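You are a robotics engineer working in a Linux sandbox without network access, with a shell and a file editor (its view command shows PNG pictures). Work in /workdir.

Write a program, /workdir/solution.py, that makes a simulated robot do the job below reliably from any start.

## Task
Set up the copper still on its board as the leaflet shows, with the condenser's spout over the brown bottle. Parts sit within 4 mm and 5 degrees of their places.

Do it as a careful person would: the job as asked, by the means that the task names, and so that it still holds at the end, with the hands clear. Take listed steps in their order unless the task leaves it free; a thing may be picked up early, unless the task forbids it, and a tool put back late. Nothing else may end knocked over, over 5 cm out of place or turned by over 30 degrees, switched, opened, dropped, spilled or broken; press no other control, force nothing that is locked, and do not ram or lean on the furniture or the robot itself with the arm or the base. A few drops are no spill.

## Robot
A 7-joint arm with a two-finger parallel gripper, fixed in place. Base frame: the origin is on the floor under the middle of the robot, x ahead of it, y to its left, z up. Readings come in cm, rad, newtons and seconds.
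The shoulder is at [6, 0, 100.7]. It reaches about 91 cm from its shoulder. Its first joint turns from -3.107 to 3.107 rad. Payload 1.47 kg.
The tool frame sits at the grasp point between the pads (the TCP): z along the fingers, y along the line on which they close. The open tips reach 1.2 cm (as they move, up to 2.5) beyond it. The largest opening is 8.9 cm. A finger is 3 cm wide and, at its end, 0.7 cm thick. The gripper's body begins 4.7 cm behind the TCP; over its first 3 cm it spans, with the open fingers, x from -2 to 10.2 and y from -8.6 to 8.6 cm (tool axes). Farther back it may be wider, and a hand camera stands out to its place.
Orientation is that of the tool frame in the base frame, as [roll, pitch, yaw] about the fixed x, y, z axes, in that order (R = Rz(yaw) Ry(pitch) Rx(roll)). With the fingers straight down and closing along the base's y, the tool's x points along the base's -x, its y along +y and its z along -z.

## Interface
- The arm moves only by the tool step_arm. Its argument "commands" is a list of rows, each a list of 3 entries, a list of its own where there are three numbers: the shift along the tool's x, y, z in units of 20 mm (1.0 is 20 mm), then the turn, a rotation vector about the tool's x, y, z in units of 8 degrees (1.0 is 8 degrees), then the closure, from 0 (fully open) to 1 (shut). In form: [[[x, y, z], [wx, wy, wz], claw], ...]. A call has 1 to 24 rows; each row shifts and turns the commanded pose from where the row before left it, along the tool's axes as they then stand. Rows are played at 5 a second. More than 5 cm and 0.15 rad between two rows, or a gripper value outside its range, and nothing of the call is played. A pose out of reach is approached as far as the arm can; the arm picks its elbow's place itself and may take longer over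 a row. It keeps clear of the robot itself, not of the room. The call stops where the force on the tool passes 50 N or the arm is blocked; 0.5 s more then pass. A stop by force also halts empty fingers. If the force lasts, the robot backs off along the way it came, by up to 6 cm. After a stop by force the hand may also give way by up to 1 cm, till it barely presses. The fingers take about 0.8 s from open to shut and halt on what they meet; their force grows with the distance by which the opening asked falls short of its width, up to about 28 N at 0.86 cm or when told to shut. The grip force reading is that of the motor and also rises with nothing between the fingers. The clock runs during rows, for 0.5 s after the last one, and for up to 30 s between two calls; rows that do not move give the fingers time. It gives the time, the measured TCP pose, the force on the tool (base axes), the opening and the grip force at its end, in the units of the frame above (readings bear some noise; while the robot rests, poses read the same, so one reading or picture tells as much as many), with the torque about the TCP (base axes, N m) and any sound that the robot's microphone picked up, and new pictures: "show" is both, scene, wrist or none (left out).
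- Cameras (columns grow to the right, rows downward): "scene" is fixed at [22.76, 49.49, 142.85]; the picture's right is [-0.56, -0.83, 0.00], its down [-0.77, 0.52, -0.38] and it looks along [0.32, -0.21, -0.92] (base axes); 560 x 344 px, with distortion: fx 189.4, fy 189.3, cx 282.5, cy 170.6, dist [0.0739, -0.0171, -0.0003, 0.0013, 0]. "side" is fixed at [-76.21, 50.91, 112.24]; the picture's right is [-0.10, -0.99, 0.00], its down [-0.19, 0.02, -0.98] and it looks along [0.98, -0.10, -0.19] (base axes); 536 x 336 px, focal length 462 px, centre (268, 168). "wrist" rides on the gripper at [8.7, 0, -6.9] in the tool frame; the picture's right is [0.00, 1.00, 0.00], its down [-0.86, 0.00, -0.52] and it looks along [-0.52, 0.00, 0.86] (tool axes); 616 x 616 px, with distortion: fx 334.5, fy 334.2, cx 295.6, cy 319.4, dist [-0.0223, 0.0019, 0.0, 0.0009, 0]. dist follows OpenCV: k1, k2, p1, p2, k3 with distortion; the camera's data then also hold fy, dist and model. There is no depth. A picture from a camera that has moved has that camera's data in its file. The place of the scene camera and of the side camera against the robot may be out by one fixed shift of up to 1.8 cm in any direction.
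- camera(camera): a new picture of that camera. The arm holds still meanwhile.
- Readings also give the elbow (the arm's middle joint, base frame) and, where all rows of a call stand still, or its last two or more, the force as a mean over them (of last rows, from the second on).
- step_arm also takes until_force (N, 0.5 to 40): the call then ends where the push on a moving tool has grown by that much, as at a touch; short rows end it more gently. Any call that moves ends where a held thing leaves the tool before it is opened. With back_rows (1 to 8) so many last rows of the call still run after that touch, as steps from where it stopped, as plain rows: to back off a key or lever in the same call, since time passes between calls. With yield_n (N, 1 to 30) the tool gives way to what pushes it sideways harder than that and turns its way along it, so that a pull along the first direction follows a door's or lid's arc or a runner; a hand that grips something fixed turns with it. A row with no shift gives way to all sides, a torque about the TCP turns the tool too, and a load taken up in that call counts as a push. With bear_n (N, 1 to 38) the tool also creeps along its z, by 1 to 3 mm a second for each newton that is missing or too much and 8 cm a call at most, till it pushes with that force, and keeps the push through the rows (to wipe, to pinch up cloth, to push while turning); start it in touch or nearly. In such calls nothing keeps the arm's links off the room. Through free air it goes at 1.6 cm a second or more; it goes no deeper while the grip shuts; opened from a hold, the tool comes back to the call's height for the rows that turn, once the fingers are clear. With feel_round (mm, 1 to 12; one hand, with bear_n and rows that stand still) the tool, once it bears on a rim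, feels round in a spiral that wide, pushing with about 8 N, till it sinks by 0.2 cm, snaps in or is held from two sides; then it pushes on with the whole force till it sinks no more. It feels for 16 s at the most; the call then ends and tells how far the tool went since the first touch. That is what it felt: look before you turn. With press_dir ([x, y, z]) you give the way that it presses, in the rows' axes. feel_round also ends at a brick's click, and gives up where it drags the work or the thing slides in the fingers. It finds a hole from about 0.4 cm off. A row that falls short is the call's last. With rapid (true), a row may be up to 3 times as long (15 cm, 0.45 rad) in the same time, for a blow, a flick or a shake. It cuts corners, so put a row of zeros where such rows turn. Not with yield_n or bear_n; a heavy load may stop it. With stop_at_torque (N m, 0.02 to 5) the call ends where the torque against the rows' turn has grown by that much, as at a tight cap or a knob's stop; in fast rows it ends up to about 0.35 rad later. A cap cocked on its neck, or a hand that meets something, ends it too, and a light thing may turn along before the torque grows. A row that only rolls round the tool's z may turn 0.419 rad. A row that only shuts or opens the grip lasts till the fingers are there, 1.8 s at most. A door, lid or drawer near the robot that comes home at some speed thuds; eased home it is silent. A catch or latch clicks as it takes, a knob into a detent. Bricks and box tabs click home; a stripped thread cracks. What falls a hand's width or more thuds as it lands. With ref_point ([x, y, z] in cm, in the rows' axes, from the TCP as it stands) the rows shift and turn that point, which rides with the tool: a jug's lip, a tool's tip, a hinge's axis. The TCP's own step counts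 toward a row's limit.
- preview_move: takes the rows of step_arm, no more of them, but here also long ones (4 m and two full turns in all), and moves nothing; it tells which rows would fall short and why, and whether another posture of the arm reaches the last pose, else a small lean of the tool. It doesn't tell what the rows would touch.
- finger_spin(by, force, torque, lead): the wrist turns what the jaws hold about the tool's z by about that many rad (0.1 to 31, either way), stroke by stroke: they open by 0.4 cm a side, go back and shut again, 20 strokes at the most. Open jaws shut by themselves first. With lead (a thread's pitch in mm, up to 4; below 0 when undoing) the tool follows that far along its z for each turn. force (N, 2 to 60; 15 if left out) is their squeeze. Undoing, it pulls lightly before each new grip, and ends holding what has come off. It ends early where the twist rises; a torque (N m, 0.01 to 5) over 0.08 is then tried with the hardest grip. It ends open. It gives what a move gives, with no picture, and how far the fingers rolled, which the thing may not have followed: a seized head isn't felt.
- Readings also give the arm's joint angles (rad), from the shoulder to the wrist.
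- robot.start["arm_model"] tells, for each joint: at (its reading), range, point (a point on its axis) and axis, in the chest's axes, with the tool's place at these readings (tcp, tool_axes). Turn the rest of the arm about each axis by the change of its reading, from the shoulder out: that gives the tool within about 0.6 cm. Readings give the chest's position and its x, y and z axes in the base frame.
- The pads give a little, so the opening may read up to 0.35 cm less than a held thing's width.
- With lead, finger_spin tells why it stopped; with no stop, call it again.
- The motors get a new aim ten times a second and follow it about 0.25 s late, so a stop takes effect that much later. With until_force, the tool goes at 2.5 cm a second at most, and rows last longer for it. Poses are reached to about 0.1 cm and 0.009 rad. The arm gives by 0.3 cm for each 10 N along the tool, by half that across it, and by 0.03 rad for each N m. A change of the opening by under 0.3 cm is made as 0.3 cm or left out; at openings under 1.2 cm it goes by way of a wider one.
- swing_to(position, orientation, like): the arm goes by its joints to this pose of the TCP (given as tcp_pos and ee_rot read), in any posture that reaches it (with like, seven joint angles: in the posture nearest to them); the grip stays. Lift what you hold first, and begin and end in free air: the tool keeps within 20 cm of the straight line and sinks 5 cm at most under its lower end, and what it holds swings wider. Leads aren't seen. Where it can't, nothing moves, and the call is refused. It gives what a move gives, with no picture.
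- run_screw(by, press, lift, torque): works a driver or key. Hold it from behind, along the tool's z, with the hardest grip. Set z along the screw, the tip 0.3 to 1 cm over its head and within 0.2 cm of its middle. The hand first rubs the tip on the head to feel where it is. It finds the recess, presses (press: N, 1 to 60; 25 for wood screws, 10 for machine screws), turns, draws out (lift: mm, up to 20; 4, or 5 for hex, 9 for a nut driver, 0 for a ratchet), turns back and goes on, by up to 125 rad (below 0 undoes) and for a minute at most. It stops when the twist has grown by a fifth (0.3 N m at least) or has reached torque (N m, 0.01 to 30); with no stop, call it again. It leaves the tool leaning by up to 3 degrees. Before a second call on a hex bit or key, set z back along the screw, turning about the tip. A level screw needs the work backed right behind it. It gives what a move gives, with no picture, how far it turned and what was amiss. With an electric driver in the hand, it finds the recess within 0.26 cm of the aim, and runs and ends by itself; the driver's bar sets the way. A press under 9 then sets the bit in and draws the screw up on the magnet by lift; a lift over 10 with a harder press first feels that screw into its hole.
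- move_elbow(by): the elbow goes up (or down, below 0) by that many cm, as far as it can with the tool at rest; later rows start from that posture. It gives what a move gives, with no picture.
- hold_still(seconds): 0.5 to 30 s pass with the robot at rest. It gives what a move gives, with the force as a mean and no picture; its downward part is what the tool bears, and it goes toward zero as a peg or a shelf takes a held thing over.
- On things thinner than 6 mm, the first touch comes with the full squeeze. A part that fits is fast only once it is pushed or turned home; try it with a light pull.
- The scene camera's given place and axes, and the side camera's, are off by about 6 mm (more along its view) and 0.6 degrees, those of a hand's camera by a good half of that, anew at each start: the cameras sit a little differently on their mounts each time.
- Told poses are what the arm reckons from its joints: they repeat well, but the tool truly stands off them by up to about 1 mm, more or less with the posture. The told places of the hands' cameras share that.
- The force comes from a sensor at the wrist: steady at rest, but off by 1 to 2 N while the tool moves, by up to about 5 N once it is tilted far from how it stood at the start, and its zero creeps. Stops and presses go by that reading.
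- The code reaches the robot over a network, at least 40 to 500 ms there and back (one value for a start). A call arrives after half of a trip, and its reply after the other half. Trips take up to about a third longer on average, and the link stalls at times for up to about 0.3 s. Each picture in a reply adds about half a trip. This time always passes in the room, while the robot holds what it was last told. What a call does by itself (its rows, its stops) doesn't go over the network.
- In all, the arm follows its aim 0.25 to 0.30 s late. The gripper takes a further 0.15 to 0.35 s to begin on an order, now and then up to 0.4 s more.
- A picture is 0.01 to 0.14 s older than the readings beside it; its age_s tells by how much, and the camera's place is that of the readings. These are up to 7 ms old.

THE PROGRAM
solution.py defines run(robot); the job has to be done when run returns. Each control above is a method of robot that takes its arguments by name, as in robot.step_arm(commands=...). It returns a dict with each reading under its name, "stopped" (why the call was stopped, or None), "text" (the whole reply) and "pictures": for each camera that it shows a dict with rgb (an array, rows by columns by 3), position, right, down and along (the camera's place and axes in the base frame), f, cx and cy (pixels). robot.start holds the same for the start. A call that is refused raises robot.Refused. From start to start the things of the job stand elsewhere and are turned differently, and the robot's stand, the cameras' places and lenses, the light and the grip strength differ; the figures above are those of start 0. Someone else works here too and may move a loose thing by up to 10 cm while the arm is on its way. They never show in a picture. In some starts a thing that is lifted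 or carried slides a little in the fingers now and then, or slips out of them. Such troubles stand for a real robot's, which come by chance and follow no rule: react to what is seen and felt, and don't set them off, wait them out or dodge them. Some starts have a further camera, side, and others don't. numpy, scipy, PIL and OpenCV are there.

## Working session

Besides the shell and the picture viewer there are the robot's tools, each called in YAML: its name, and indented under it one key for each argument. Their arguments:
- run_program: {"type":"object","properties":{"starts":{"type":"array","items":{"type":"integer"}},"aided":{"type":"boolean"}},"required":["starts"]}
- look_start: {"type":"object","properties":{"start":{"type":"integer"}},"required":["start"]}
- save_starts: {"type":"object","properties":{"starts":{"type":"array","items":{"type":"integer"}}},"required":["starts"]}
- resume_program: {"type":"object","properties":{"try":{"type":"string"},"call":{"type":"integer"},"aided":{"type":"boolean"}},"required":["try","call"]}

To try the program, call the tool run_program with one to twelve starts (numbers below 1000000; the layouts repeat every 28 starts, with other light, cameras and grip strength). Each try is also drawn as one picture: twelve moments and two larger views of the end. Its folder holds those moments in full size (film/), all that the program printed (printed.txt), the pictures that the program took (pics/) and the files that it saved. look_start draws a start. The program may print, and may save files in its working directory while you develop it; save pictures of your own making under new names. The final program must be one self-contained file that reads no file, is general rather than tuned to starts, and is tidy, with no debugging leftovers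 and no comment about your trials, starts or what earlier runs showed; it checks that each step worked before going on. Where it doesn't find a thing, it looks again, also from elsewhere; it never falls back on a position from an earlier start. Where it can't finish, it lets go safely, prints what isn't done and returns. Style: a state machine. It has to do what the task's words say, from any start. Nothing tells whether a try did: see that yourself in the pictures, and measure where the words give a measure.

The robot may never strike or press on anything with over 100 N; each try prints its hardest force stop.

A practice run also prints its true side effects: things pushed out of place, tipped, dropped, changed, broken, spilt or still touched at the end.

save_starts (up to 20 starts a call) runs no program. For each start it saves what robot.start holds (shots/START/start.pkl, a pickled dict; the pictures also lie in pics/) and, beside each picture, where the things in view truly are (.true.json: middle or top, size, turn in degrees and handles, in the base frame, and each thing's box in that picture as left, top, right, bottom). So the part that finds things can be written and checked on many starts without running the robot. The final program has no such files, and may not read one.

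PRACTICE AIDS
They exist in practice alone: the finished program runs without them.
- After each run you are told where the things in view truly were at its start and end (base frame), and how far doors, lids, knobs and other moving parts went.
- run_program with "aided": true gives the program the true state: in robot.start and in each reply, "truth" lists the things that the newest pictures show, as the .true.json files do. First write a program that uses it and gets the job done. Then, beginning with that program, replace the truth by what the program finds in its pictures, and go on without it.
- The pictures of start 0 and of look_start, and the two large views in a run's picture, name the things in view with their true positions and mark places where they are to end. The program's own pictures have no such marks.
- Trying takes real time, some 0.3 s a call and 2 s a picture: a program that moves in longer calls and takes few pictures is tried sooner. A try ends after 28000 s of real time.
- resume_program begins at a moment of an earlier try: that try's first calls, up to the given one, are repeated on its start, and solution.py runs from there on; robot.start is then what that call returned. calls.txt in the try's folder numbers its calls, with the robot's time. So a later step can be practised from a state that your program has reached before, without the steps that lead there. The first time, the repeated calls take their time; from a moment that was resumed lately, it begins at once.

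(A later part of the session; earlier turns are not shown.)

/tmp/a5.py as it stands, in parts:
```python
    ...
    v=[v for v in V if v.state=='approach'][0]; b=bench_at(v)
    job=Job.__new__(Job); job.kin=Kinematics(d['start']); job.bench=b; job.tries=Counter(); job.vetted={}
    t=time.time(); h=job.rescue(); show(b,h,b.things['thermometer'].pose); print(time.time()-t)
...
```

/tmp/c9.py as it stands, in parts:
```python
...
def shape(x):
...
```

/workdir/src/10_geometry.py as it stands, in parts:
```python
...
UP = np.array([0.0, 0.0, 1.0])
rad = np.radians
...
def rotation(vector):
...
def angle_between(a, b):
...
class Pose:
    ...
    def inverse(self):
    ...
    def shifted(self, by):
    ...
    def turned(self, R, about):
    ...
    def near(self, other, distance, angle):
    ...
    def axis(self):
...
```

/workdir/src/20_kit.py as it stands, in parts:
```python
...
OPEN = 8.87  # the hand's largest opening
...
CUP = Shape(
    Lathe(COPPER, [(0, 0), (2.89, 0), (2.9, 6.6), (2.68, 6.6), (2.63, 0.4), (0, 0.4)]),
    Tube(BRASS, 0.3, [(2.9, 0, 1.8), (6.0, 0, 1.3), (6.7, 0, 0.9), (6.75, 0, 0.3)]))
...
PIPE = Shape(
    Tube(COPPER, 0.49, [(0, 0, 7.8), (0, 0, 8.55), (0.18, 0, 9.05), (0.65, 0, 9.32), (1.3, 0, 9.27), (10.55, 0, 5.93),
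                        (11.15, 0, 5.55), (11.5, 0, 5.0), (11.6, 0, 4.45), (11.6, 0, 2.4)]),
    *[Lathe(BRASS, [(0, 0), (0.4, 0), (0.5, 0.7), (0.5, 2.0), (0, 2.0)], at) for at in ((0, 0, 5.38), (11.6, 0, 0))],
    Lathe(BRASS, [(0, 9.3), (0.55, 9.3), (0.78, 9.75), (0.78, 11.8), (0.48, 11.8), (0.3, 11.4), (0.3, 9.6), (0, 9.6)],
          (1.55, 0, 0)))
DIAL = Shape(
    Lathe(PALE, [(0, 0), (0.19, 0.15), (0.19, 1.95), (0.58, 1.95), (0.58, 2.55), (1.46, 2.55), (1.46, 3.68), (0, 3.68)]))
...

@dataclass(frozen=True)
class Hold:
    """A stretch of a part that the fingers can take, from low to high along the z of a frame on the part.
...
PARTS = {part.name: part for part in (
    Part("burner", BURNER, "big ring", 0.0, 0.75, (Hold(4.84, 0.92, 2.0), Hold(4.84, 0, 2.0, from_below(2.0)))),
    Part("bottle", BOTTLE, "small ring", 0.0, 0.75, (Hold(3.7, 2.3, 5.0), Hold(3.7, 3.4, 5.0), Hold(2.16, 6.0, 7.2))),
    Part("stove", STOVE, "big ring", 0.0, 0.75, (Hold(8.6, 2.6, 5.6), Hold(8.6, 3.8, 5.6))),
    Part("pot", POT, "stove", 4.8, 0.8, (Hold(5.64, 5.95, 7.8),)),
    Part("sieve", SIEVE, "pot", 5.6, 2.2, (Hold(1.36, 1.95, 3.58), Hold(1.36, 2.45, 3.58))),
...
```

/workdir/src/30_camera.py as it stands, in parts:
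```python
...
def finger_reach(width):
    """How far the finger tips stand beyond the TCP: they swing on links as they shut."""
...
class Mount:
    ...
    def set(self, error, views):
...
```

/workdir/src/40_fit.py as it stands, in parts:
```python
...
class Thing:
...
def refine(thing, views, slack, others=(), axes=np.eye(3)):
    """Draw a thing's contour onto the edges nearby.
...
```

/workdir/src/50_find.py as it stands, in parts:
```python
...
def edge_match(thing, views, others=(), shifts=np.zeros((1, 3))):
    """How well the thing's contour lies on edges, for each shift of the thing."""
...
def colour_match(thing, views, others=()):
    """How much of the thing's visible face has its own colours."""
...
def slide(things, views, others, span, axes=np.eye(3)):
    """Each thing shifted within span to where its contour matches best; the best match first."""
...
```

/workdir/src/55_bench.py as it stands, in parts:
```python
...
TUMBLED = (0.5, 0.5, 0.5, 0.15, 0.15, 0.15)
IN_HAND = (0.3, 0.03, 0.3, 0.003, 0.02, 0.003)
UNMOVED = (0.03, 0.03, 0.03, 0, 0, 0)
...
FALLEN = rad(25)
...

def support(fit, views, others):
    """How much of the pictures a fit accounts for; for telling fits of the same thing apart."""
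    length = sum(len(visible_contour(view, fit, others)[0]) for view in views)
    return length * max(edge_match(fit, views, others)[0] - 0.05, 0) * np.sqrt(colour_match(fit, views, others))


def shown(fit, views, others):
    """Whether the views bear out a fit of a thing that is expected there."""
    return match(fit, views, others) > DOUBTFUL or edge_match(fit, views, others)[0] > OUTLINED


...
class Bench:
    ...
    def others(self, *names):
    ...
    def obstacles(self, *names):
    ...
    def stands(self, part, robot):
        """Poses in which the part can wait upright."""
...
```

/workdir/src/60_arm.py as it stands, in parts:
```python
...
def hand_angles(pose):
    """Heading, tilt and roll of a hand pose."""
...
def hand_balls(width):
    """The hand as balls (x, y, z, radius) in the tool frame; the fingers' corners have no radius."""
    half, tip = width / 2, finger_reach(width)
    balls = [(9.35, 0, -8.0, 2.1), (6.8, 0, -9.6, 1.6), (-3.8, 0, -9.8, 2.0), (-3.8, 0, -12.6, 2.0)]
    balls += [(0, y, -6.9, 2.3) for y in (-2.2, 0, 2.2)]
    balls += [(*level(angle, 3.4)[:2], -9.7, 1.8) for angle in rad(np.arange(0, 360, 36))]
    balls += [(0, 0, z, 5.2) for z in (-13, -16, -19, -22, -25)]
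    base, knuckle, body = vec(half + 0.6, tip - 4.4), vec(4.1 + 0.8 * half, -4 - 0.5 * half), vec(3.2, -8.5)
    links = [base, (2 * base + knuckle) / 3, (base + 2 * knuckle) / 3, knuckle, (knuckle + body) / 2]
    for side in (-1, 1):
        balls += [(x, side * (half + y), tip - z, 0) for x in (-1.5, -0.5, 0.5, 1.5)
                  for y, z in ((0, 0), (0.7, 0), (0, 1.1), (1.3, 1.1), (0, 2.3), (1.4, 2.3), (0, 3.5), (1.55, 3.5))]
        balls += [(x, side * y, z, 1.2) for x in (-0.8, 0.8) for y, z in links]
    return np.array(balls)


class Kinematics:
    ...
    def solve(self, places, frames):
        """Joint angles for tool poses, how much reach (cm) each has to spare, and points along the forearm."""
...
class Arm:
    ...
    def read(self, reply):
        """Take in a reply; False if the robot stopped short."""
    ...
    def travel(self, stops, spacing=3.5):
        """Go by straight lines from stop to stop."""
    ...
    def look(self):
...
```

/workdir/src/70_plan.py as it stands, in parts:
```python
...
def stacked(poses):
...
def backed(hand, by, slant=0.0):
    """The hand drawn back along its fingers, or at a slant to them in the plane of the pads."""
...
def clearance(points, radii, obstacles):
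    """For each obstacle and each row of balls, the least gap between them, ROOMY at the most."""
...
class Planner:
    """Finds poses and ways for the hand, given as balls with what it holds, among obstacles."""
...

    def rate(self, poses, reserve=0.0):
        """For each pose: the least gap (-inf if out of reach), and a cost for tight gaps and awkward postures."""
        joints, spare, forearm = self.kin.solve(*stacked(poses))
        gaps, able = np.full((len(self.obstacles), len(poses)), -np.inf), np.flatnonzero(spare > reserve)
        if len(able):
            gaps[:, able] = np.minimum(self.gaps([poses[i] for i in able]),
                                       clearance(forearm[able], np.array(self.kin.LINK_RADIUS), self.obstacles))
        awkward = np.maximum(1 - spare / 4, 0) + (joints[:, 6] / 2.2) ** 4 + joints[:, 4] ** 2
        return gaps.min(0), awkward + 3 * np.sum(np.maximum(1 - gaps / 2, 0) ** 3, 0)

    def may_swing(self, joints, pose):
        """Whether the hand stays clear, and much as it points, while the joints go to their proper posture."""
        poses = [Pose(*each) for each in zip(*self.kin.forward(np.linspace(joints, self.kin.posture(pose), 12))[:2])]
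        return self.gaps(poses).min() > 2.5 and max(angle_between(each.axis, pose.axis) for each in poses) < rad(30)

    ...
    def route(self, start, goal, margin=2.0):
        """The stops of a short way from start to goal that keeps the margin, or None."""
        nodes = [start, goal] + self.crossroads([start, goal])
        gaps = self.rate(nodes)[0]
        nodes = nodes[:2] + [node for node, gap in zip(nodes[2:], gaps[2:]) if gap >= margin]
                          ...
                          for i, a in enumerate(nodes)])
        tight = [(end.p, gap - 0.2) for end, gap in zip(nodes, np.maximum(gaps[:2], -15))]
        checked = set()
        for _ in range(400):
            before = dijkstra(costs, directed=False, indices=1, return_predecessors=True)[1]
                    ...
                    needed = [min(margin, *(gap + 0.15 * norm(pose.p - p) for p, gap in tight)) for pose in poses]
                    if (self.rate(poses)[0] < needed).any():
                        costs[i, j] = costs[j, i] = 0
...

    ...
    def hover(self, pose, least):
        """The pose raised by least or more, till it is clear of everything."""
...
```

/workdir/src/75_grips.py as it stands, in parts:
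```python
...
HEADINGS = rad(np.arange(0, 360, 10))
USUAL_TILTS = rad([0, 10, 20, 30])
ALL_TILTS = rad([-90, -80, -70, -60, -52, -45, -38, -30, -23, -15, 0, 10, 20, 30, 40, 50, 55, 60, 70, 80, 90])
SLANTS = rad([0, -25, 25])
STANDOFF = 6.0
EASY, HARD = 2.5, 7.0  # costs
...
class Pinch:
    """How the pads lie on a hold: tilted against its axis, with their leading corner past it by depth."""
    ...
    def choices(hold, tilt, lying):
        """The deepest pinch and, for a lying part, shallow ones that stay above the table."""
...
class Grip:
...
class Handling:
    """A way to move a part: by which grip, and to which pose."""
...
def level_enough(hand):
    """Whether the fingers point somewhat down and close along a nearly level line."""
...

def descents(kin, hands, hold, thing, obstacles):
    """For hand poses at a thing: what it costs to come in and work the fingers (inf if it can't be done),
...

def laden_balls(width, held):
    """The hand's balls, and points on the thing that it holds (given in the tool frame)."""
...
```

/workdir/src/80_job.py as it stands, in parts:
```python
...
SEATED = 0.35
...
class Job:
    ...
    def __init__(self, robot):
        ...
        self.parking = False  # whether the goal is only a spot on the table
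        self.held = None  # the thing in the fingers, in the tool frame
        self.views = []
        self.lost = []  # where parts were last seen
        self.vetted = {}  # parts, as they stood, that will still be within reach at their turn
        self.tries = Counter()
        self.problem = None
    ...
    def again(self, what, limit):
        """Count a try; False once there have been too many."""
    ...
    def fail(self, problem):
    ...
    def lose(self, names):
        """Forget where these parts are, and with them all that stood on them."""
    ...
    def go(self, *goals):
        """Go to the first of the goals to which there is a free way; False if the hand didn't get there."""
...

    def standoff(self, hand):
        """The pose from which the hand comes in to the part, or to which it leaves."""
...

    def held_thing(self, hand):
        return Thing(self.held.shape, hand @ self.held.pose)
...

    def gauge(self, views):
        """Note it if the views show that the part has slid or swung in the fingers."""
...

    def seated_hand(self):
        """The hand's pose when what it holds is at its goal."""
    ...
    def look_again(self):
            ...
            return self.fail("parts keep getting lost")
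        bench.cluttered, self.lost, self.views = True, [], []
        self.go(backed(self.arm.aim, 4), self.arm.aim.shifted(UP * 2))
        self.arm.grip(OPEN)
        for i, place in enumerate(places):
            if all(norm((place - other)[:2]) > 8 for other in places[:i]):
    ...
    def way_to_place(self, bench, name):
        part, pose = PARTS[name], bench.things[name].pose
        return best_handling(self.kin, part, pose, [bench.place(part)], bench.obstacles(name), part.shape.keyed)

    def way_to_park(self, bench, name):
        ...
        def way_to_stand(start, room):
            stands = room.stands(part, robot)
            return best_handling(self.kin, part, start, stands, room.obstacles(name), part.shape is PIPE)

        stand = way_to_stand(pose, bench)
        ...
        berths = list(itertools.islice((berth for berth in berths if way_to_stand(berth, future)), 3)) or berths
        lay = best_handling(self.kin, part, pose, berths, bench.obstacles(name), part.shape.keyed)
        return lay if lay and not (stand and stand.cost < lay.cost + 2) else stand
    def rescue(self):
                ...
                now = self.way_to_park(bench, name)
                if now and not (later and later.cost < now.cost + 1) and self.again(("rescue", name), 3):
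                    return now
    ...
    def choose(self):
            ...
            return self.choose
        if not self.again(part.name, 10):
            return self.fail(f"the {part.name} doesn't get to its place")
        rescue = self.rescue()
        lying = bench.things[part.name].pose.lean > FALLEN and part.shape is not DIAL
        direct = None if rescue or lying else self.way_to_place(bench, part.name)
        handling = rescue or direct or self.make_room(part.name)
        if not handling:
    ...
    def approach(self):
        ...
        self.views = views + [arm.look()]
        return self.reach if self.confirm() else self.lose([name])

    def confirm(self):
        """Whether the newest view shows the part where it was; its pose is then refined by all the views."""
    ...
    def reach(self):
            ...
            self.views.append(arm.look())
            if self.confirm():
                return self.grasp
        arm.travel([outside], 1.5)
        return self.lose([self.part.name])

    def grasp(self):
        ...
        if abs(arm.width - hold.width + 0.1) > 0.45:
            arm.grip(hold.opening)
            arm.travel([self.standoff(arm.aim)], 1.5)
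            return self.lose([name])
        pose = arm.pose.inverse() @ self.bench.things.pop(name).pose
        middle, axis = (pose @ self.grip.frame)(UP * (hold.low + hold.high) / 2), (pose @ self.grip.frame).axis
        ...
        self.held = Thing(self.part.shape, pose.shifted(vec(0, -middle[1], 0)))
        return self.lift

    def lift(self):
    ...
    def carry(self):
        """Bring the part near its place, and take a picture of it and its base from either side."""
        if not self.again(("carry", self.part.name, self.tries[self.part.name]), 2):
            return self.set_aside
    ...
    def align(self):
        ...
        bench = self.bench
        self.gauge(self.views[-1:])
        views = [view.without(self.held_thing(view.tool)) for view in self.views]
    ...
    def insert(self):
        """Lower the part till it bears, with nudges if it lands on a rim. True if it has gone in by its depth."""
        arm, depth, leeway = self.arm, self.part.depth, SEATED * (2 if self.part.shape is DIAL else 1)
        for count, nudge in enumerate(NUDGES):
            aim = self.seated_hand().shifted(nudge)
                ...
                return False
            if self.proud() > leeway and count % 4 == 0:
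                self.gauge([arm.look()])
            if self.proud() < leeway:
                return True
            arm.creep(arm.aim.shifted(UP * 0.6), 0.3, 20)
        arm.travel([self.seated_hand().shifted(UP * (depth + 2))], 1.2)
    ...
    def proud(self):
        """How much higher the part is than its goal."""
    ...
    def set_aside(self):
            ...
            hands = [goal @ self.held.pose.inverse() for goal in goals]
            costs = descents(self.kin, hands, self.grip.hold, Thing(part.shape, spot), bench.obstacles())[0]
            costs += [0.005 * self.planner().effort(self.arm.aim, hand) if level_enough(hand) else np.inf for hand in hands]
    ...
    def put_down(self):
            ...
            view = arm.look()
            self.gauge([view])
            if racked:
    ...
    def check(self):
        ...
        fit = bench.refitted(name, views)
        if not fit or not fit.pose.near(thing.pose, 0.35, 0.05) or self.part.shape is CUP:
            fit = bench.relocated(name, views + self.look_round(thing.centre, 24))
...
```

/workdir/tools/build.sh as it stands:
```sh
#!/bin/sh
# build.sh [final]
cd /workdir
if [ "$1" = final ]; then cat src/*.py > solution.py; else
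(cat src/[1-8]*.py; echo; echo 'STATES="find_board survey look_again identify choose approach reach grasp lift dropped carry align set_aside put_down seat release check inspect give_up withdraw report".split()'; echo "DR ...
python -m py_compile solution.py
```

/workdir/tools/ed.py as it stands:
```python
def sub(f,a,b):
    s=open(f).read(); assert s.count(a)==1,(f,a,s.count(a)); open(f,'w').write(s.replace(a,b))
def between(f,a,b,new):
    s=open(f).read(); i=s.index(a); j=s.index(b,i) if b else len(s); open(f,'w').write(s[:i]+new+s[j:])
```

View /workdir/view/a.jpg

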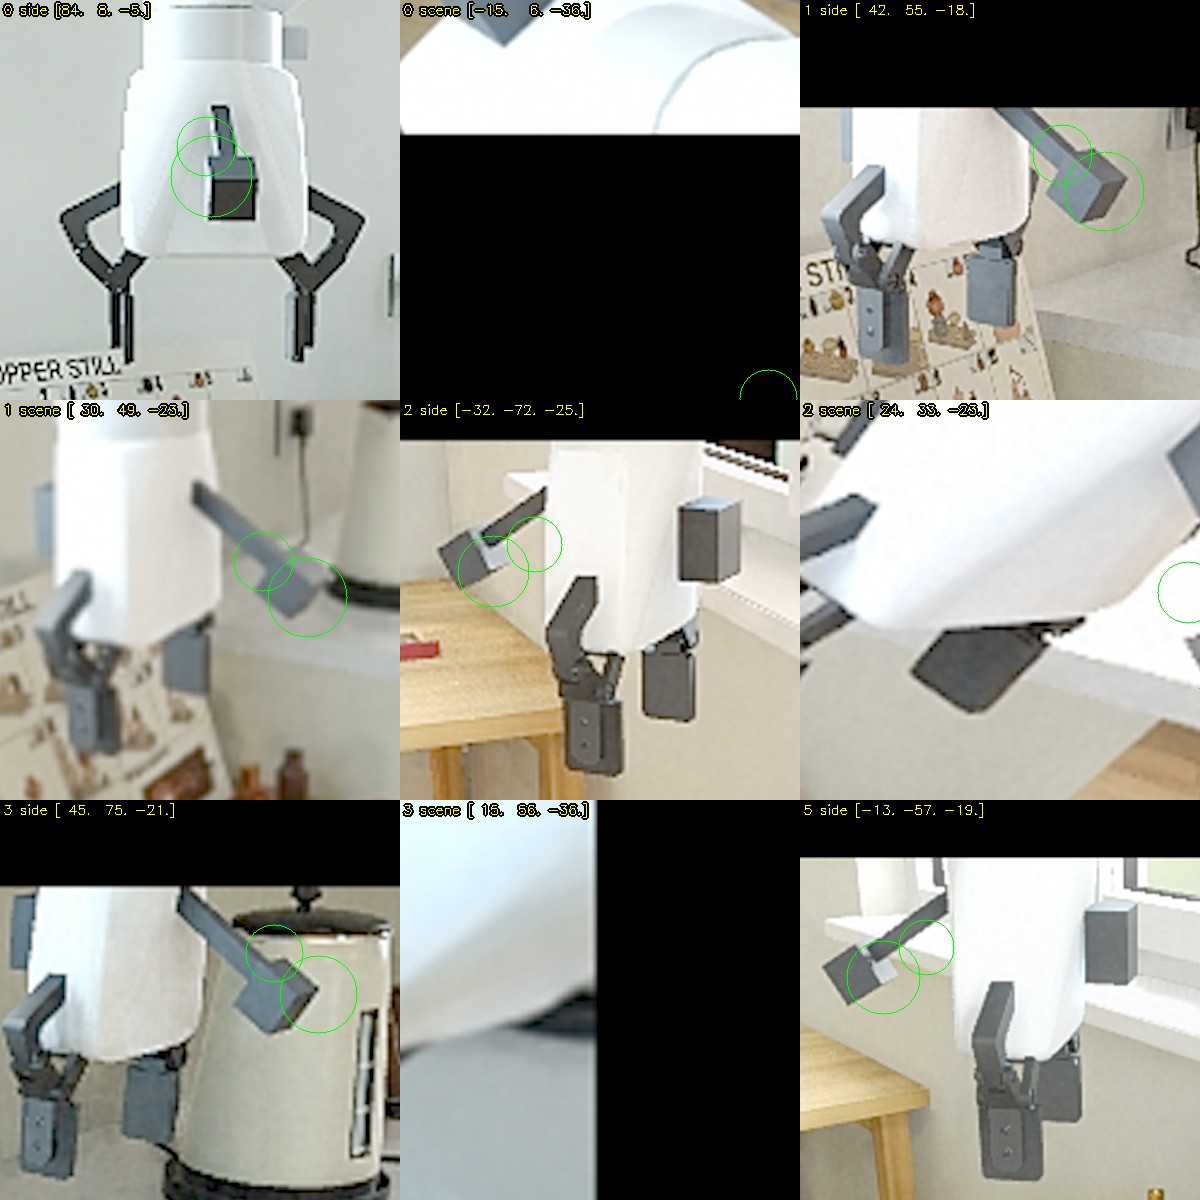

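```bash
cd /workdir; cat > /tmp/e5.py <<'EOF'
exec(open('/workdir/tools/ed.py').read())
f='/workdir/src/60_arm.py'
sub(f,'''    balls += [(0, y, -6.9, 2.3) for y in (-2.2, 0, 2.2)]
''','''    balls += [(x, y, z, 1.15) for x in (-1.2, 1.2) for y in (-3.7, -1.25, 1.25, 3.7) for z in (-5.7, -7.4)]
''')
f='/workdir/src/70_plan.py'
between(f,'    def rate(','    def may_swing(','''    def assess(self, poses, reserve=0.0):
        """For each pose: the gap to each obstacle (-inf if out of reach), and how awkward the posture is."""
        joints, spare, forearm = self.kin.solve(*stacked(poses))
        gaps, able = np.full((len(self.obstacles), len(poses)), -np.inf), np.flatnonzero(spare > reserve)
        if len(able):
            gaps[:, able] = np.minimum(self.gaps([poses[i] for i in able]),
                                       clearance(forearm[able], np.array(self.kin.LINK_RADIUS), self.obstacles))
        return gaps, np.maximum(1 - spare / 4, 0) + (joints[:, 6] / 2.2) ** 4 + joints[:, 4] ** 2

    def rate(self, poses, reserve=0.0):
        """For each pose: the least gap, and a cost for tight gaps and awkward postures."""
        gaps, awkward = self.assess(poses, reserve)
        return gaps.min(0), awkward + 3 * np.sum(np.maximum(1 - gaps / 2, 0) ** 3, 0)

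''')
sub(f,'''        checked = set()
''','''        floor, checked = np.minimum(self.assess([start, goal])[0].min(1, keepdims=True) - 0.2, 0.3), set()
''')
sub(f,'if (self.rate(poses)[0] < needed).any():','if (self.assess(poses)[0] < np.maximum(needed, floor)).any():')
f='/workdir/src/75_grips.py'
between(f,'def descents(','def laden_balls(','''class GripFinder:
    """Finds grips on a part among obstacles. It shuns hand poses at which the fingers didn't get hold."""

    def __init__(self, kin, part, obstacles, misses=()):
        self.kin, self.part, self.obstacles, self.misses = kin, part, obstacles, misses

    def descents(self, hands, hold, pose):
        """For hand poses at the part: the cost of coming in and working the fingers, and the slant to come in at."""
        def add(costs, width, back, slant, least):
            able = np.flatnonzero(np.isfinite(costs))
            poses, balls = [backed(hands[i], back, slant) for i in able], hand_balls(width)
            if poses:
                gaps, cost = Planner(self.kin, balls, self.obstacles).rate(poses, 0.5)
                own = Planner(self.kin, balls, [Thing(self.part.shape, pose)]).gaps(poses)[0]
                free = (gaps >= least) & (own > (-0.25 if width == hold.width else 0.05))
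                costs[able] += np.where(free, cost / 3, np.inf)
            return costs

        there = add(add(np.zeros(len(hands)), hold.opening, 0, 0, 0.1), hold.width, 0, 0, 0.05)
        ways = []
        for slant in SLANTS:
            costs = np.where(ways[0] < there + 0.2, np.inf, there + 0.2) if ways else there.copy()
            ways.append(add(add(costs, hold.opening, STANDOFF / 2, slant, 0.2), hold.opening, STANDOFF, slant, 0.4))
        return np.min(ways, 0), SLANTS[np.argmin(ways, 0)]

    def demerit(self, grip, hand):
        """What speaks against a grip, apart from the room round it."""
        (_, tilt, roll), rank = hand_angles(hand), self.part.holds.index(grip.hold)
        crosswise = self.part.shape is PIPE and rank == 0 and np.cos(grip.heading) ** 2
        return (0.3 * rank + 0.5 * (tilt / rad(45) - 0.35) ** 2 + (roll / rad(12)) ** 2 + 2 * crosswise
                + 0.5 * max(1.2 - grip.pinch.contact, 0) + 3 * max(0.9 - grip.pinch.depth, 0)
                + 3 * sum(hand.near(miss, 2, rad(14)) for miss in self.misses))

    def grips(self, pose, pinches):
        """The grips by which the hand can take, or leave, the part at that pose."""
        found = []
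        for hold in self.part.holds:
            options = [Grip(pinch, heading) for pinch in pinches if pinch.hold is hold for heading in HEADINGS]
            options = [grip for grip in options if level_enough(pose @ grip.hand)]
            hands = [pose @ grip.hand for grip in options]
            for grip, hand, cost in zip(options, hands, self.descents(hands, hold, pose)[0]):
                if np.isfinite(cost):
                    grip.cost = cost + self.demerit(grip, hand)
                    found.append(grip)
        return found

    def best_handling(self, pose, places, keyed):
        """The best way to take the part at pose and to leave it at one of the places, or None.

        Unless keyed, it may end turned about its own axis."""
        best = None
        for holds, tilts in ((self.part.holds[:1], USUAL_TILTS), (self.part.holds, ALL_TILTS)):
            taken = self.grips(pose, [pinch for hold in holds for tilt in ([0.0] if hold.flat else tilts)
                                      for pinch in Pinch.choices(hold, tilt, pose.lean > FALLEN and not hold.flat)])
            for place in places if taken else ():
                for a, b in itertools.product(taken, self.grips(place, {grip.pinch for grip in taken})):
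                    if a.pinch is b.pinch and (a.heading == b.heading or not keyed):
                        cost = a.cost + b.cost + 0.1 * angle_between(pose.R @ a.hand.R[:, 1], place.R @ b.hand.R[:, 1])
                        if not best or cost < best.cost:
                            best = Handling(self.part, a, place @ b.hand @ a.hand.inverse(), cost)
                if best and best.cost < EASY:
                    return best
        return best


''')
f='/workdir/src/20_kit.py'
sub(f,'''@dataclass(frozen=True)
class Hold:''','''@dataclass(frozen=True, eq=False)
class Hold:''')
f='/workdir/src/55_bench.py'
sub(f,'IN_HAND = (0.3, 0.03, 0.3, 0.003, 0.02, 0.003)','IN_HAND = (0.1, 0.03, 0.1, 0.003, 0.02, 0.003)')
sub(f,'''def shown(fit''','''def slid(thing, view, downs, others, loose):
    """The best fit of a thing in the fingers that may have slid one of the ways down; if loose, swung too."""
    hand = view.tool
    pivot, turns = hand(UP * finger_reach(view.width)), rad([-10, -5, 0, 5, 10] if loose else [0])
    swung = [thing.pose.turned(rotation(hand.R[:, 1] * turn), pivot) for turn in turns]
    fits = []
    for down, far in itertools.product(downs, np.arange(0, 1.9, 0.3)):
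        rough = [Thing(thing.shape, pose.shifted(far * down)) for pose in swung]
        best = slide(rough, [view], others, (0.5 if loose else 0.2, 0, 0.2), hand.R)[0]
        fits.append(refine(best, [view], IN_HAND, others, hand.R))
    return max(fits, key=lambda fit: clarity(fit, [view], others))


def shown(fit''')
sub(f,'''def support(fit''','''def clarity(fit, views, others):
    return edge_match(fit, views, others)[0] * np.sqrt(colour_match(fit, views, others))


def support(fit''')
f='/workdir/src/80_job.py'
sub(f,'''        self.held = None  # the thing in the fingers, in the tool frame
''','''        self.held = None  # the thing in the fingers, in the tool frame
        self.taken = None  # that thing's pose in the tool frame, and the hand's pose, as the fingers shut
        self.misses = []  # hand poses at which they didn't get hold
        self.unsure = False  # whether the part was let go higher than expected
''')
between(f,'    def standoff(','    def held_thing(','''    def finder(self, bench, part):
        return GripFinder(self.kin, part, bench.obstacles(part.name), self.misses)

    def standoff(self, hand):
        """The pose from which the hand comes in to the part, or to which it leaves."""
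        pose = self.bench.things[self.part.name].pose
        return backed(hand, STANDOFF, self.finder(self.bench, self.part).descents([hand], self.grip.hold, pose)[1][0])

''')
between(f,'    def gauge(','    def seated_hand(','''    def gauge(self, view):
        """Note it if the view shows that the part has slid or swung in the fingers."""
        (pose, then), hand, others = self.taken, view.tool, self.bench.others()
        downs = [-UP] + [-hand.R @ then.R[2]] * (angle_between(hand.R[2], then.R[2]) > rad(15))
        loose = self.part.name in self.bench.shaken and self.part.shape is not DIAL
        fit = slid(Thing(self.part.shape, hand @ pose), view, downs, others, loose)
        unmoved = refine(self.held_thing(hand), [view], UNMOVED, others)
        if clarity(fit, [view], others) > 1.3 * clarity(unmoved, [view], others):
            self.held = Thing(fit.shape, hand.inverse() @ fit.pose)

''')
sub(f,'''        bench.cluttered, self.lost, self.views = True, [], []
        self.go(backed(self.arm.aim, 4), self.arm.aim.shifted(UP * 2))
        self.arm.grip(OPEN)
''','''        self.go(Planner(self.kin, hand_balls(OPEN), bench.obstacles()).hover(self.arm.aim, 0))
        self.arm.grip(OPEN)
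        bench.cluttered, self.lost, self.views = True, [], []
''')
sub(f,'''        part, pose = PARTS[name], bench.things[name].pose
        return best_handling(self.kin, part, pose, [bench.place(part)], bench.obstacles(name), part.shape.keyed)
''','''        part = PARTS[name]
        return self.finder(bench, part).best_handling(bench.things[name].pose, [bench.place(part)], part.shape.keyed)
''')
sub(f,'''            stands = room.stands(part, robot)
            return best_handling(self.kin, part, start, stands, room.obstacles(name), part.shape is PIPE)
''','''            return self.finder(room, part).best_handling(start, room.stands(part, robot), part.shape is PIPE)
''')
sub(f,'best_handling(self.kin, part, pose, berths, bench.obstacles(name), part.shape.keyed)','self.finder(bench, part).best_handling(pose, berths, part.shape.keyed)')
sub(f,'''            if self.confirm():
                return self.grasp
        arm.travel''','''            if self.confirm():
                return self.grasp
        self.misses.append(hand)
        arm.travel''')
sub(f,'''            arm.grip(hold.opening)
            arm.travel([self.standoff(arm.aim)], 1.5)
            return self.lose([name])
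''','''            self.misses.append(arm.aim)
            arm.grip(hold.opening)
            arm.travel([self.standoff(arm.aim)], 1.5)
            return self.lose([name])
''')
sub(f,'''        return self.lift
''','''        self.taken, self.unsure = (self.held.pose, arm.pose), False
        return self.lift
''')
sub(f,'self.gauge(self.views[-1:])','self.gauge(self.views[-1])')
sub(f,'self.gauge([view])','self.gauge(view)')
between(f,'        arm, depth, leeway =','        for count','''        arm, depth = self.arm, self.part.depth
''')
sub(f,'''            if self.proud() > leeway and count % 4 == 0:
                self.gauge([arm.look()])
            if self.proud() < leeway:
                return True
''','''            if self.proud() > SEATED and count % 4 == 0:
                self.gauge(arm.look())
            self.unsure = abs(self.proud()) > SEATED
            if self.proud() < np.clip(depth - 1, SEATED, 1.2):
                return True
''')
sub(f,'costs = descents(self.kin, hands, self.grip.hold, Thing(part.shape, spot), bench.obstacles())[0]','costs = self.finder(bench, part).descents(hands, self.grip.hold, spot)[0]')
sub(f,'''0.35, 0.05) or self.part.shape is CUP:''','''0.35, 0.05) or self.unsure or self.part.shape is CUP:''')
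EOF
python /tmp/e5.py; sed -i 's/job.tries=Counter();/job.tries=Counter(); job.misses=[];/' /tmp/a5.py; sed -i 's/job.bench=b$/job.bench=b; job.tries=Counter(); job.misses=[]/' /tmp/c13.py; python /tmp/a5.py; tools/build.sh
```

```text
hold 4 tilt 0 depth 1.50 contact 0.72 cost 5.5 [-119.  -20.   -3.] [-29.  -0.  -0.] goal [ -9.5  -26.     1.45] 90
5.573049068450928
hold 0 tilt -70 depth 1.33 contact 1.46 cost 6.7 [-119.   20.    0.] [-70. -70.   0.] goal [ 0.    5.83 29.14] 0
hold 0 tilt 90 depth 0.90 contact 1.58 cost 2.2 [61.  0. -0.] [130.   0.  -0.] goal [-7.   29.    1.45] 90
hold 0 tilt 0 depth 1.50 contact 1.58 cost 2.4 [ 3. -0. -0.] [-50.   0.  -0.] goal [-15.57 -10.58   2.69] 0
1.7754688262939453
hold 0 tilt 0 depth 1.50 contact 1.58 cost 1.8 [ 0.  0. -0.] [-0.  0. -0.] goal [ 0.    5.83 29.14] 0
hold 0 tilt -15 depth 1.90 contact 1.30 cost 1.6 [-30. -15.  -0.] [-30. -15.  -0.] goal [-15.57 -10.58   2.69] 0
hold 0 tilt 40 depth 1.33 contact 1.58 cost 6.8 [41.  1. -4.] [135.  40.  -0.] goal [-15.55 -10.62   2.69] 0
3.510005474090576
hold 0 tilt 0 depth 1.50 contact 1.58 cost 1.1 [45.  0. -0.] [50.  0. -0.] goal [-0.    5.83 29.14] 0
hold 0 tilt 0 depth 1.50 contact 1.58 cost 1.5 [-5.  0. -0.] [-5.  0. -0.] goal [-15.55 -10.62   2.69] 0
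```

```bash
cd /workdir; cat > /tmp/e6.py <<'EOF'
exec(open('/workdir/tools/ed.py').read())
f='/workdir/src/80_job.py'
sub(f,'''        return self.reach if self.confirm() else self.lose([name])
''','''        if not self.confirm():
            return self.lose([name])
        pose = bench.things[name].pose
        cramped = np.isinf(self.finder(bench, self.part).descents([pose @ self.grip.hand], self.grip.hold, pose)[0][0])
        return self.choose if cramped and self.again(("cramped", name), 2) else self.reach
''')
sub(f,'self.again(("rescue", name), 3)','self.again(("rescue", name), 6)')
sub(f,'''        if not self.again(part.name, 10):
            return self.fail(f"the {part.name} doesn't get to its place")
        rescue = self.rescue()
''','''        rescue = self.rescue()
        if not rescue and not self.again(part.name, 12):
            return self.fail(f"the {part.name} doesn't get to its place")
''')
sub(f,'''        if not self.again(("carry", self.part.name, self.tries[self.part.name]), 2):''','''        if not self.again("carry", 2):''')
sub(f,'''        self.taken, self.unsure = (self.held.pose, arm.pose), False
''','''        self.taken, self.unsure, self.tries["carry"] = (self.held.pose, arm.pose), False, 0
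''')
EOF
python /tmp/e6.py; tools/build.sh "any any" 1
```

```text
(no output)
```

run_program:
  starts: [4,5,7,10,12,13]
  aided: true

```text
start 4: the program ran to its end; ended at 112 s after 50 calls; force stops 0; side effects: none; picture: runs/019_start4/film.png
truly, at the start (base frame, cm): spirit burner middle [23.6, 39.1, 75.1], turned 79.0 degrees; stove ring middle [15.2, 60.5, 75.8], turned -33.0 degrees; copper pot middle [5.8, 52.3, 76.9], turned 40.0 degrees; herb sieve middle [15.2, 42.5, 74.8], turned -82.0 degrees; herb column middle [31.6, 63.5, 75.6], turned 67.0 degrees; onion head middle [21.5, 69.3, 76.6], turned -50.0 degrees; receiver bottle middle [30.4, 32.4, 76.6], turned 81.0 degrees; condenser cup middle [44.3, 13.8, 76.3], turned -74.0 degrees; cooling coil middle [49.2, 27.1, 77.5], turned -139.0 degrees; swan neck pipe middle [23.2, 30.2, 79.7], turned -45.0 degrees; dial thermometer middle [30.9, 15.9, 74.8], turned -105.0 degrees; still leaflet middle [52.1, 42.9, 87.5], turned -46.0 degrees; kettle lid middle [74.0, -1.8, 112.5], turned to -0.0 degrees (shut 0.0, open 82.0); kettle base middle [73.7, -1.6, 92.1], turned -45.0 degrees; kettle middle [75.9, -3.8, 102.4], turned -45.0 degrees; mug middle [59.4, -21.2, 95.7], turned -45.0 degrees
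truly, at the end (base frame, cm): spirit burner middle [54.8, 17.7, 75.1], turned 124.0 degrees; stove ring middle [15.2, 60.5, 75.8], turned -33.0 degrees; copper pot middle [5.8, 52.3, 76.9], turned 40.0 degrees; herb sieve middle [15.2, 42.5, 74.8], turned -82.0 degrees; herb column middle [31.6, 63.5, 75.6], turned 67.0 degrees; onion head middle [21.5, 69.3, 76.6], turned -50.0 degrees; receiver bottle middle [30.4, 32.4, 76.6], turned 81.0 degrees; condenser cup middle [44.3, 13.8, 76.3], turned -74.0 degrees; cooling coil middle [49.2, 27.1, 77.5], turned -139.0 degrees; swan neck pipe middle [23.2, 30.2, 79.7], turned -45.0 degrees; dial thermometer middle [30.9, 15.9, 74.8], turned -105.0 degrees; still leaflet middle [52.1, 42.9, 87.5], turned -46.0 degrees
truly, parts that move: kettle lid turns from 0 (shut) to 82 (open) degrees: -0 at the start, -0 to -0 on the way, -0 at the end; kettle switch turns from 0 (shut) to 14 (open) degrees: 0 at the start, 0 to 0 on the way, 0 at the end
Not in place: burner, bottle, stove, pot, sieve, column, head, cup, coil, pipe, thermometer. Reason: TypeError in align: can't multiply sequence by non-int of type 'numpy.bool'.

start 5: the program ran to its end; ended at 91 s after 46 calls; force stops 0; side effects: none; picture: runs/019_start5/film.png
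truly, at the start (base frame, cm): spirit burner middle [46.2, 66.8, 75.1], turned -9.0 degrees; stove ring middle [28.2, 60.0, 75.8], turned -45.0 degrees; copper pot middle [18.8, 51.9, 76.9], turned 143.0 degrees; herb sieve middle [32.1, 45.0, 74.8], turned 153.0 degrees; herb column middle [41.3, 60.5, 75.6], turned -48.0 degrees; onion head middle [36.2, 71.2, 76.6], turned 0.0 degrees; receiver bottle middle [50.2, 27.2, 76.6], turned 133.0 degrees; condenser cup middle [56.5, 16.8, 76.3], turned -17.0 degrees; cooling coil middle [64.1, 23.6, 77.5], turned -103.0 degrees; swan neck pipe middle [37.4, 30.2, 79.7], turned -45.0 degrees; dial thermometer middle [56.2, 28.7, 74.8], turned -48.0 degrees
truly, at the end (base frame, cm): spirit burner middle [58.5, 7.1, 75.1], turned -144.0 degrees; stove ring middle [28.2, 60.0, 75.8], turned -45.0 degrees; copper pot middle [18.8, 51.9, 76.9], turned 143.0 degrees; herb sieve middle [32.1, 45.0, 74.8], turned 153.0 degrees; herb column middle [41.3, 60.5, 75.6], turned -48.0 degrees; onion head middle [36.2, 71.2, 76.6], turned 0.0 degrees; receiver bottle middle [50.2, 27.2, 76.6], turned 133.0 degrees; condenser cup middle [56.5, 16.8, 76.3], turned -17.0 degrees; cooling coil middle [64.1, 23.6, 77.5], turned -103.0 degrees; swan neck pipe middle [37.4, 30.2, 79.7], turned -45.0 degrees; dial thermometer middle [56.2, 28.7, 74.8], turned -48.0 degrees
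truly, parts that move: kettle switch turns from 0 (shut) to 14 (open) degrees: 0 at the start, 0 to 0 on the way, 0 at the end
Not in place: burner, bottle, stove, pot, sieve, column, head, cup, coil, pipe, thermometer. Reason: TypeError in align: can't multiply sequence by non-int of type 'numpy.bool'.

start 7: the program ran to its end; ended at 82 s after 44 calls; force stops 0; side effects: none; picture: runs/019_start7/film.png
truly, at the start (base frame, cm): spirit burner middle [29.6, 35.9, 75.1], turned -46.0 degrees; stove ring middle [25.3, 55.2, 75.8], turned 40.0 degrees; copper pot middle [17.3, 44.0, 76.9], turned -1.0 degrees; herb sieve middle [45.0, 49.9, 74.8], turned 33.0 degrees; herb column middle [43.2, 58.4, 75.6], turned 136.0 degrees; onion head middle [32.5, 63.1, 76.6], turned 18.0 degrees; receiver bottle middle [64.2, 17.0, 76.6], turned -3.0 degrees; condenser cup middle [58.1, 4.9, 76.3], turned 81.0 degrees; cooling coil middle [40.9, 29.1, 77.5], turned 103.0 degrees; swan neck pipe middle [37.4, 23.1, 79.7], turned -45.0 degrees; dial thermometer middle [49.8, 19.7, 74.8], turned 23.0 degrees; mug middle [73.5, -28.3, 95.7], turned -45.0 degrees; kettle lid middle [88.1, -8.9, 112.5], turned to -0.0 degrees (shut 0.0, open 82.0); kettle switch middle [84.9, -19.4, 94.8], turned to 0.0 degrees (shut 0.0, open 14.0); kettle base middle [87.8, -8.6, 92.1], turned -45.0 degrees; kettle middle [90.0, -10.9, 102.4], turned -45.0 degrees
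truly, at the end (base frame, cm): spirit burner middle [26.5, 35.4, 75.1], turned -52.0 degrees; stove ring middle [25.3, 55.2, 75.8], turned 40.0 degrees; copper pot middle [17.3, 44.0, 76.9], turned -1.0 degrees; herb sieve middle [45.0, 49.9, 74.8], turned 33.0 degrees; herb column middle [43.2, 58.4, 75.6], turned 136.0 degrees; onion head middle [32.5, 63.1, 76.6], turned 18.0 degrees; receiver bottle middle [64.2, 17.0, 76.6], turned -3.0 degrees; condenser cup middle [58.1, 4.9, 76.3], turned 81.0 degrees; cooling coil middle [40.9, 29.1, 77.5], turned 103.0 degrees; swan neck pipe middle [37.4, 23.1, 79.7], turned -45.0 degrees; dial thermometer middle [49.8, 19.7, 74.8], turned 23.0 degrees
truly, parts that move: kettle lid turns from 0 (shut) to 82 (open) degrees: -0 at the start, -0 to -0 on the way, -0 at the end; kettle switch turns from 0 (shut) to 14 (open) degrees: 0 at the start, 0 to 0 on the way, 0 at the end
Not in place: burner, bottle, stove, pot, sieve, column, head, cup, coil, pipe, thermometer. Reason: TypeError in align: can't multiply sequence by non-int of type 'numpy.bool'.

start 10: the program ran to its end; ended at 110 s after 53 calls; force stops 0; side effects: none; picture: runs/019_start10/film.png
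truly, at the start (base frame, cm): spirit burner middle [19.8, 41.4, 75.1], turned 49.0 degrees; stove ring middle [9.5, 66.4, 75.8], turned -47.0 degrees; copper pot middle [5.8, 50.8, 76.9], turned -26.0 degrees; herb sieve middle [23.8, 62.4, 74.8], turned -162.0 degrees; herb column middle [26.7, 71.9, 75.6], turned 130.0 degrees; onion head middle [17.2, 75.0, 76.6], turned -44.0 degrees; receiver bottle middle [30.8, 33.0, 76.6], turned -44.0 degrees; condenser cup middle [37.7, 13.1, 76.3], turned 166.0 degrees; cooling coil middle [46.1, 23.2, 77.5], turned -106.0 degrees; swan neck pipe middle [19.7, 33.8, 79.7], turned -45.0 degrees; dial thermometer middle [41.5, 31.8, 74.8], turned -71.0 degrees; still leaflet middle [48.1, 46.4, 87.5], turned -45.0 degrees
truly, at the end (base frame, cm): spirit burner middle [26.1, 33.4, 75.1], turned -138.0 degrees; stove ring middle [9.5, 66.4, 75.8], turned -47.0 degrees; copper pot middle [5.8, 50.8, 76.9], turned -26.0 degrees; herb sieve middle [23.8, 62.4, 74.8], turned -162.0 degrees; herb column middle [26.7, 71.9, 75.6], turned 130.0 degrees; onion head middle [17.2, 75.0, 76.6], turned -44.0 degrees; receiver bottle middle [30.9, 33.0, 76.6], turned -43.0 degrees; condenser cup middle [37.7, 13.1, 76.3], turned 166.0 degrees; cooling coil middle [46.1, 23.2, 77.5], turned -106.0 degrees; swan neck pipe middle [19.7, 33.8, 79.7], turned -45.0 degrees; dial thermometer middle [41.5, 31.8, 74.8], turned -71.0 degrees; still leaflet middle [48.1, 46.4, 87.5], turned -45.0 degrees
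truly, parts that move: kettle lid turns from 0 (shut) to 82 (open) degrees: -0 at the start, -0 to -0 on the way, -0 at the end; kettle switch turns from 0 (shut) to 14 (open) degrees: 0 at the start, 0 to 0 on the way, 0 at the end
Not in place: burner, bottle, stove, pot, sieve, column, head, cup, coil, pipe, thermometer. Reason: TypeError in align: can't multiply sequence by non-int of type 'numpy.bool'.

start 12: the program ran to its end; ended at 109 s after 52 calls; force stops 0; side effects: none; picture: runs/019_start12/film.png
truly, at the start (base frame, cm): spirit burner middle [31.9, 29.6, 75.1], turned 121.0 degrees; stove ring middle [24.9, 48.4, 75.8], turned -46.0 degrees; copper pot middle [16.7, 40.7, 76.9], turned -43.0 degrees; herb sieve middle [25.3, 34.5, 74.8], turned -14.0 degrees; herb column middle [42.9, 49.8, 75.6], turned 174.0 degrees; onion head middle [31.2, 60.3, 76.6], turned -41.0 degrees; receiver bottle middle [66.6, 7.5, 76.6], turned 105.0 degrees; condenser cup middle [49.7, 8.8, 76.3], turned 148.0 degrees; cooling coil middle [58.7, 13.7, 77.5], turned -140.0 degrees; swan neck pipe middle [33.8, 19.6, 79.7], turned -45.0 degrees; dial thermometer middle [39.4, 23.7, 74.8], turned 88.0 degrees
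truly, at the end (base frame, cm): spirit burner middle [58.5, -0.1, 75.1], turned 166.0 degrees; stove ring middle [24.9, 48.4, 75.8], turned -46.0 degrees; copper pot middle [16.7, 40.7, 76.9], turned -43.0 degrees; herb sieve middle [25.3, 34.5, 74.8], turned -14.0 degrees; herb column middle [42.9, 49.8, 75.6], turned 174.0 degrees; onion head middle [31.2, 60.3, 76.6], turned -41.0 degrees; receiver bottle middle [66.6, 7.5, 76.6], turned 105.0 degrees; condenser cup middle [49.7, 8.8, 76.3], turned 148.0 degrees; cooling coil middle [58.7, 13.7, 77.5], turned -140.0 degrees; swan neck pipe middle [33.8, 19.6, 79.7], turned -45.0 degrees; dial thermometer middle [39.4, 23.7, 74.8], turned 88.0 degrees
truly, parts that move: kettle lid turns from 0 (shut) to 82 (open) degrees: -0 at the start, -0 to -0 on the way, -0 at the end; kettle switch turns from 0 (shut) to 14 (open) degrees: 0 at the start, 0 to 0 on the way, 0 at the end
Not in place: burner, bottle, stove, pot, sieve, column, head, cup, coil, pipe, thermometer. Reason: TypeError in align: can't multiply sequence by non-int of type 'numpy.bool'.

start 13: the program ran to its end; ended at 93 s after 44 calls; force stops 0; side effects: none; picture: runs/019_start13/film.png
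truly, at the start (base frame, cm): spirit burner middle [32.0, 5.5, 75.1], turned 36.0 degrees; stove ring middle [48.6, 18.1, 75.8], turned -89.0 degrees; copper pot middle [32.8, 19.4, 76.9], turned 180.0 degrees; herb sieve middle [39.9, 9.5, 74.8], turned -89.0 degrees; herb column middle [56.5, 7.7, 75.6], turned 17.0 degrees; onion head middle [59.7, 16.9, 76.6], turned -86.0 degrees; receiver bottle middle [44.7, -30.9, 76.6], turned -7.0 degrees; condenser cup middle [34.6, -35.8, 76.3], turned -172.0 degrees; cooling coil middle [36.2, -26.3, 77.5], turned -130.0 degrees; swan neck pipe middle [32.8, -10.1, 79.7], turned -90.0 degrees; dial thermometer middle [41.8, 1.1, 74.8], turned -30.0 degrees; mug middle [22.0, -72.0, 95.7], turned -90.0 degrees; kettle lid middle [46.1, -68.5, 112.5], turned to -0.0 degrees (shut 0.0, open 82.0); kettle base middle [46.0, -68.2, 92.1], turned -90.0 degrees; kettle middle [46.0, -71.3, 102.4], turned -90.0 degrees; kettle switch middle [36.3, -73.7, 94.8], turned to 0.0 degrees (shut 0.0, open 14.0)
truly, at the end (base frame, cm): spirit burner middle [46.3, -38.7, 75.1], turned 67.0 degrees; stove ring middle [48.6, 18.1, 75.8], turned -89.0 degrees; copper pot middle [32.8, 19.4, 76.9], turned 180.0 degrees; herb sieve middle [39.9, 9.5, 74.8], turned -89.0 degrees; herb column middle [56.5, 7.7, 75.6], turned 17.0 degrees; onion head middle [59.7, 16.9, 76.6], turned -86.0 degrees; receiver bottle middle [44.7, -30.9, 76.6], turned -7.0 degrees; condenser cup middle [34.6, -35.8, 76.3], turned -172.0 degrees; cooling coil middle [36.2, -26.3, 77.5], turned -130.0 degrees; swan neck pipe middle [32.8, -10.1, 79.7], turned -90.0 degrees; dial thermometer middle [41.8, 1.1, 74.8], turned -30.0 degrees; still leaflet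 middle [62.0, -23.0, 87.5], turned -90.0 degrees
truly, parts that move: kettle lid turns from 0 (shut) to 82 (open) degrees: -0 at the start, -0 to -0 on the way, -0 at the end; kettle switch turns from 0 (shut) to 14 (open) degrees: 0 at the start, 0 to 0 on the way, 0 at the end; top sink unit drawer slides from 0 (shut) to 475 (open) mm: 0 at the start, 0 to 0 on the way, 0 at the end
Not in place: burner, bottle, stove, pot, sieve, column, head, cup, coil, pipe, thermometer. Reason: TypeError in align: can't multiply sequence by non-int of type 'numpy.bool'.
```

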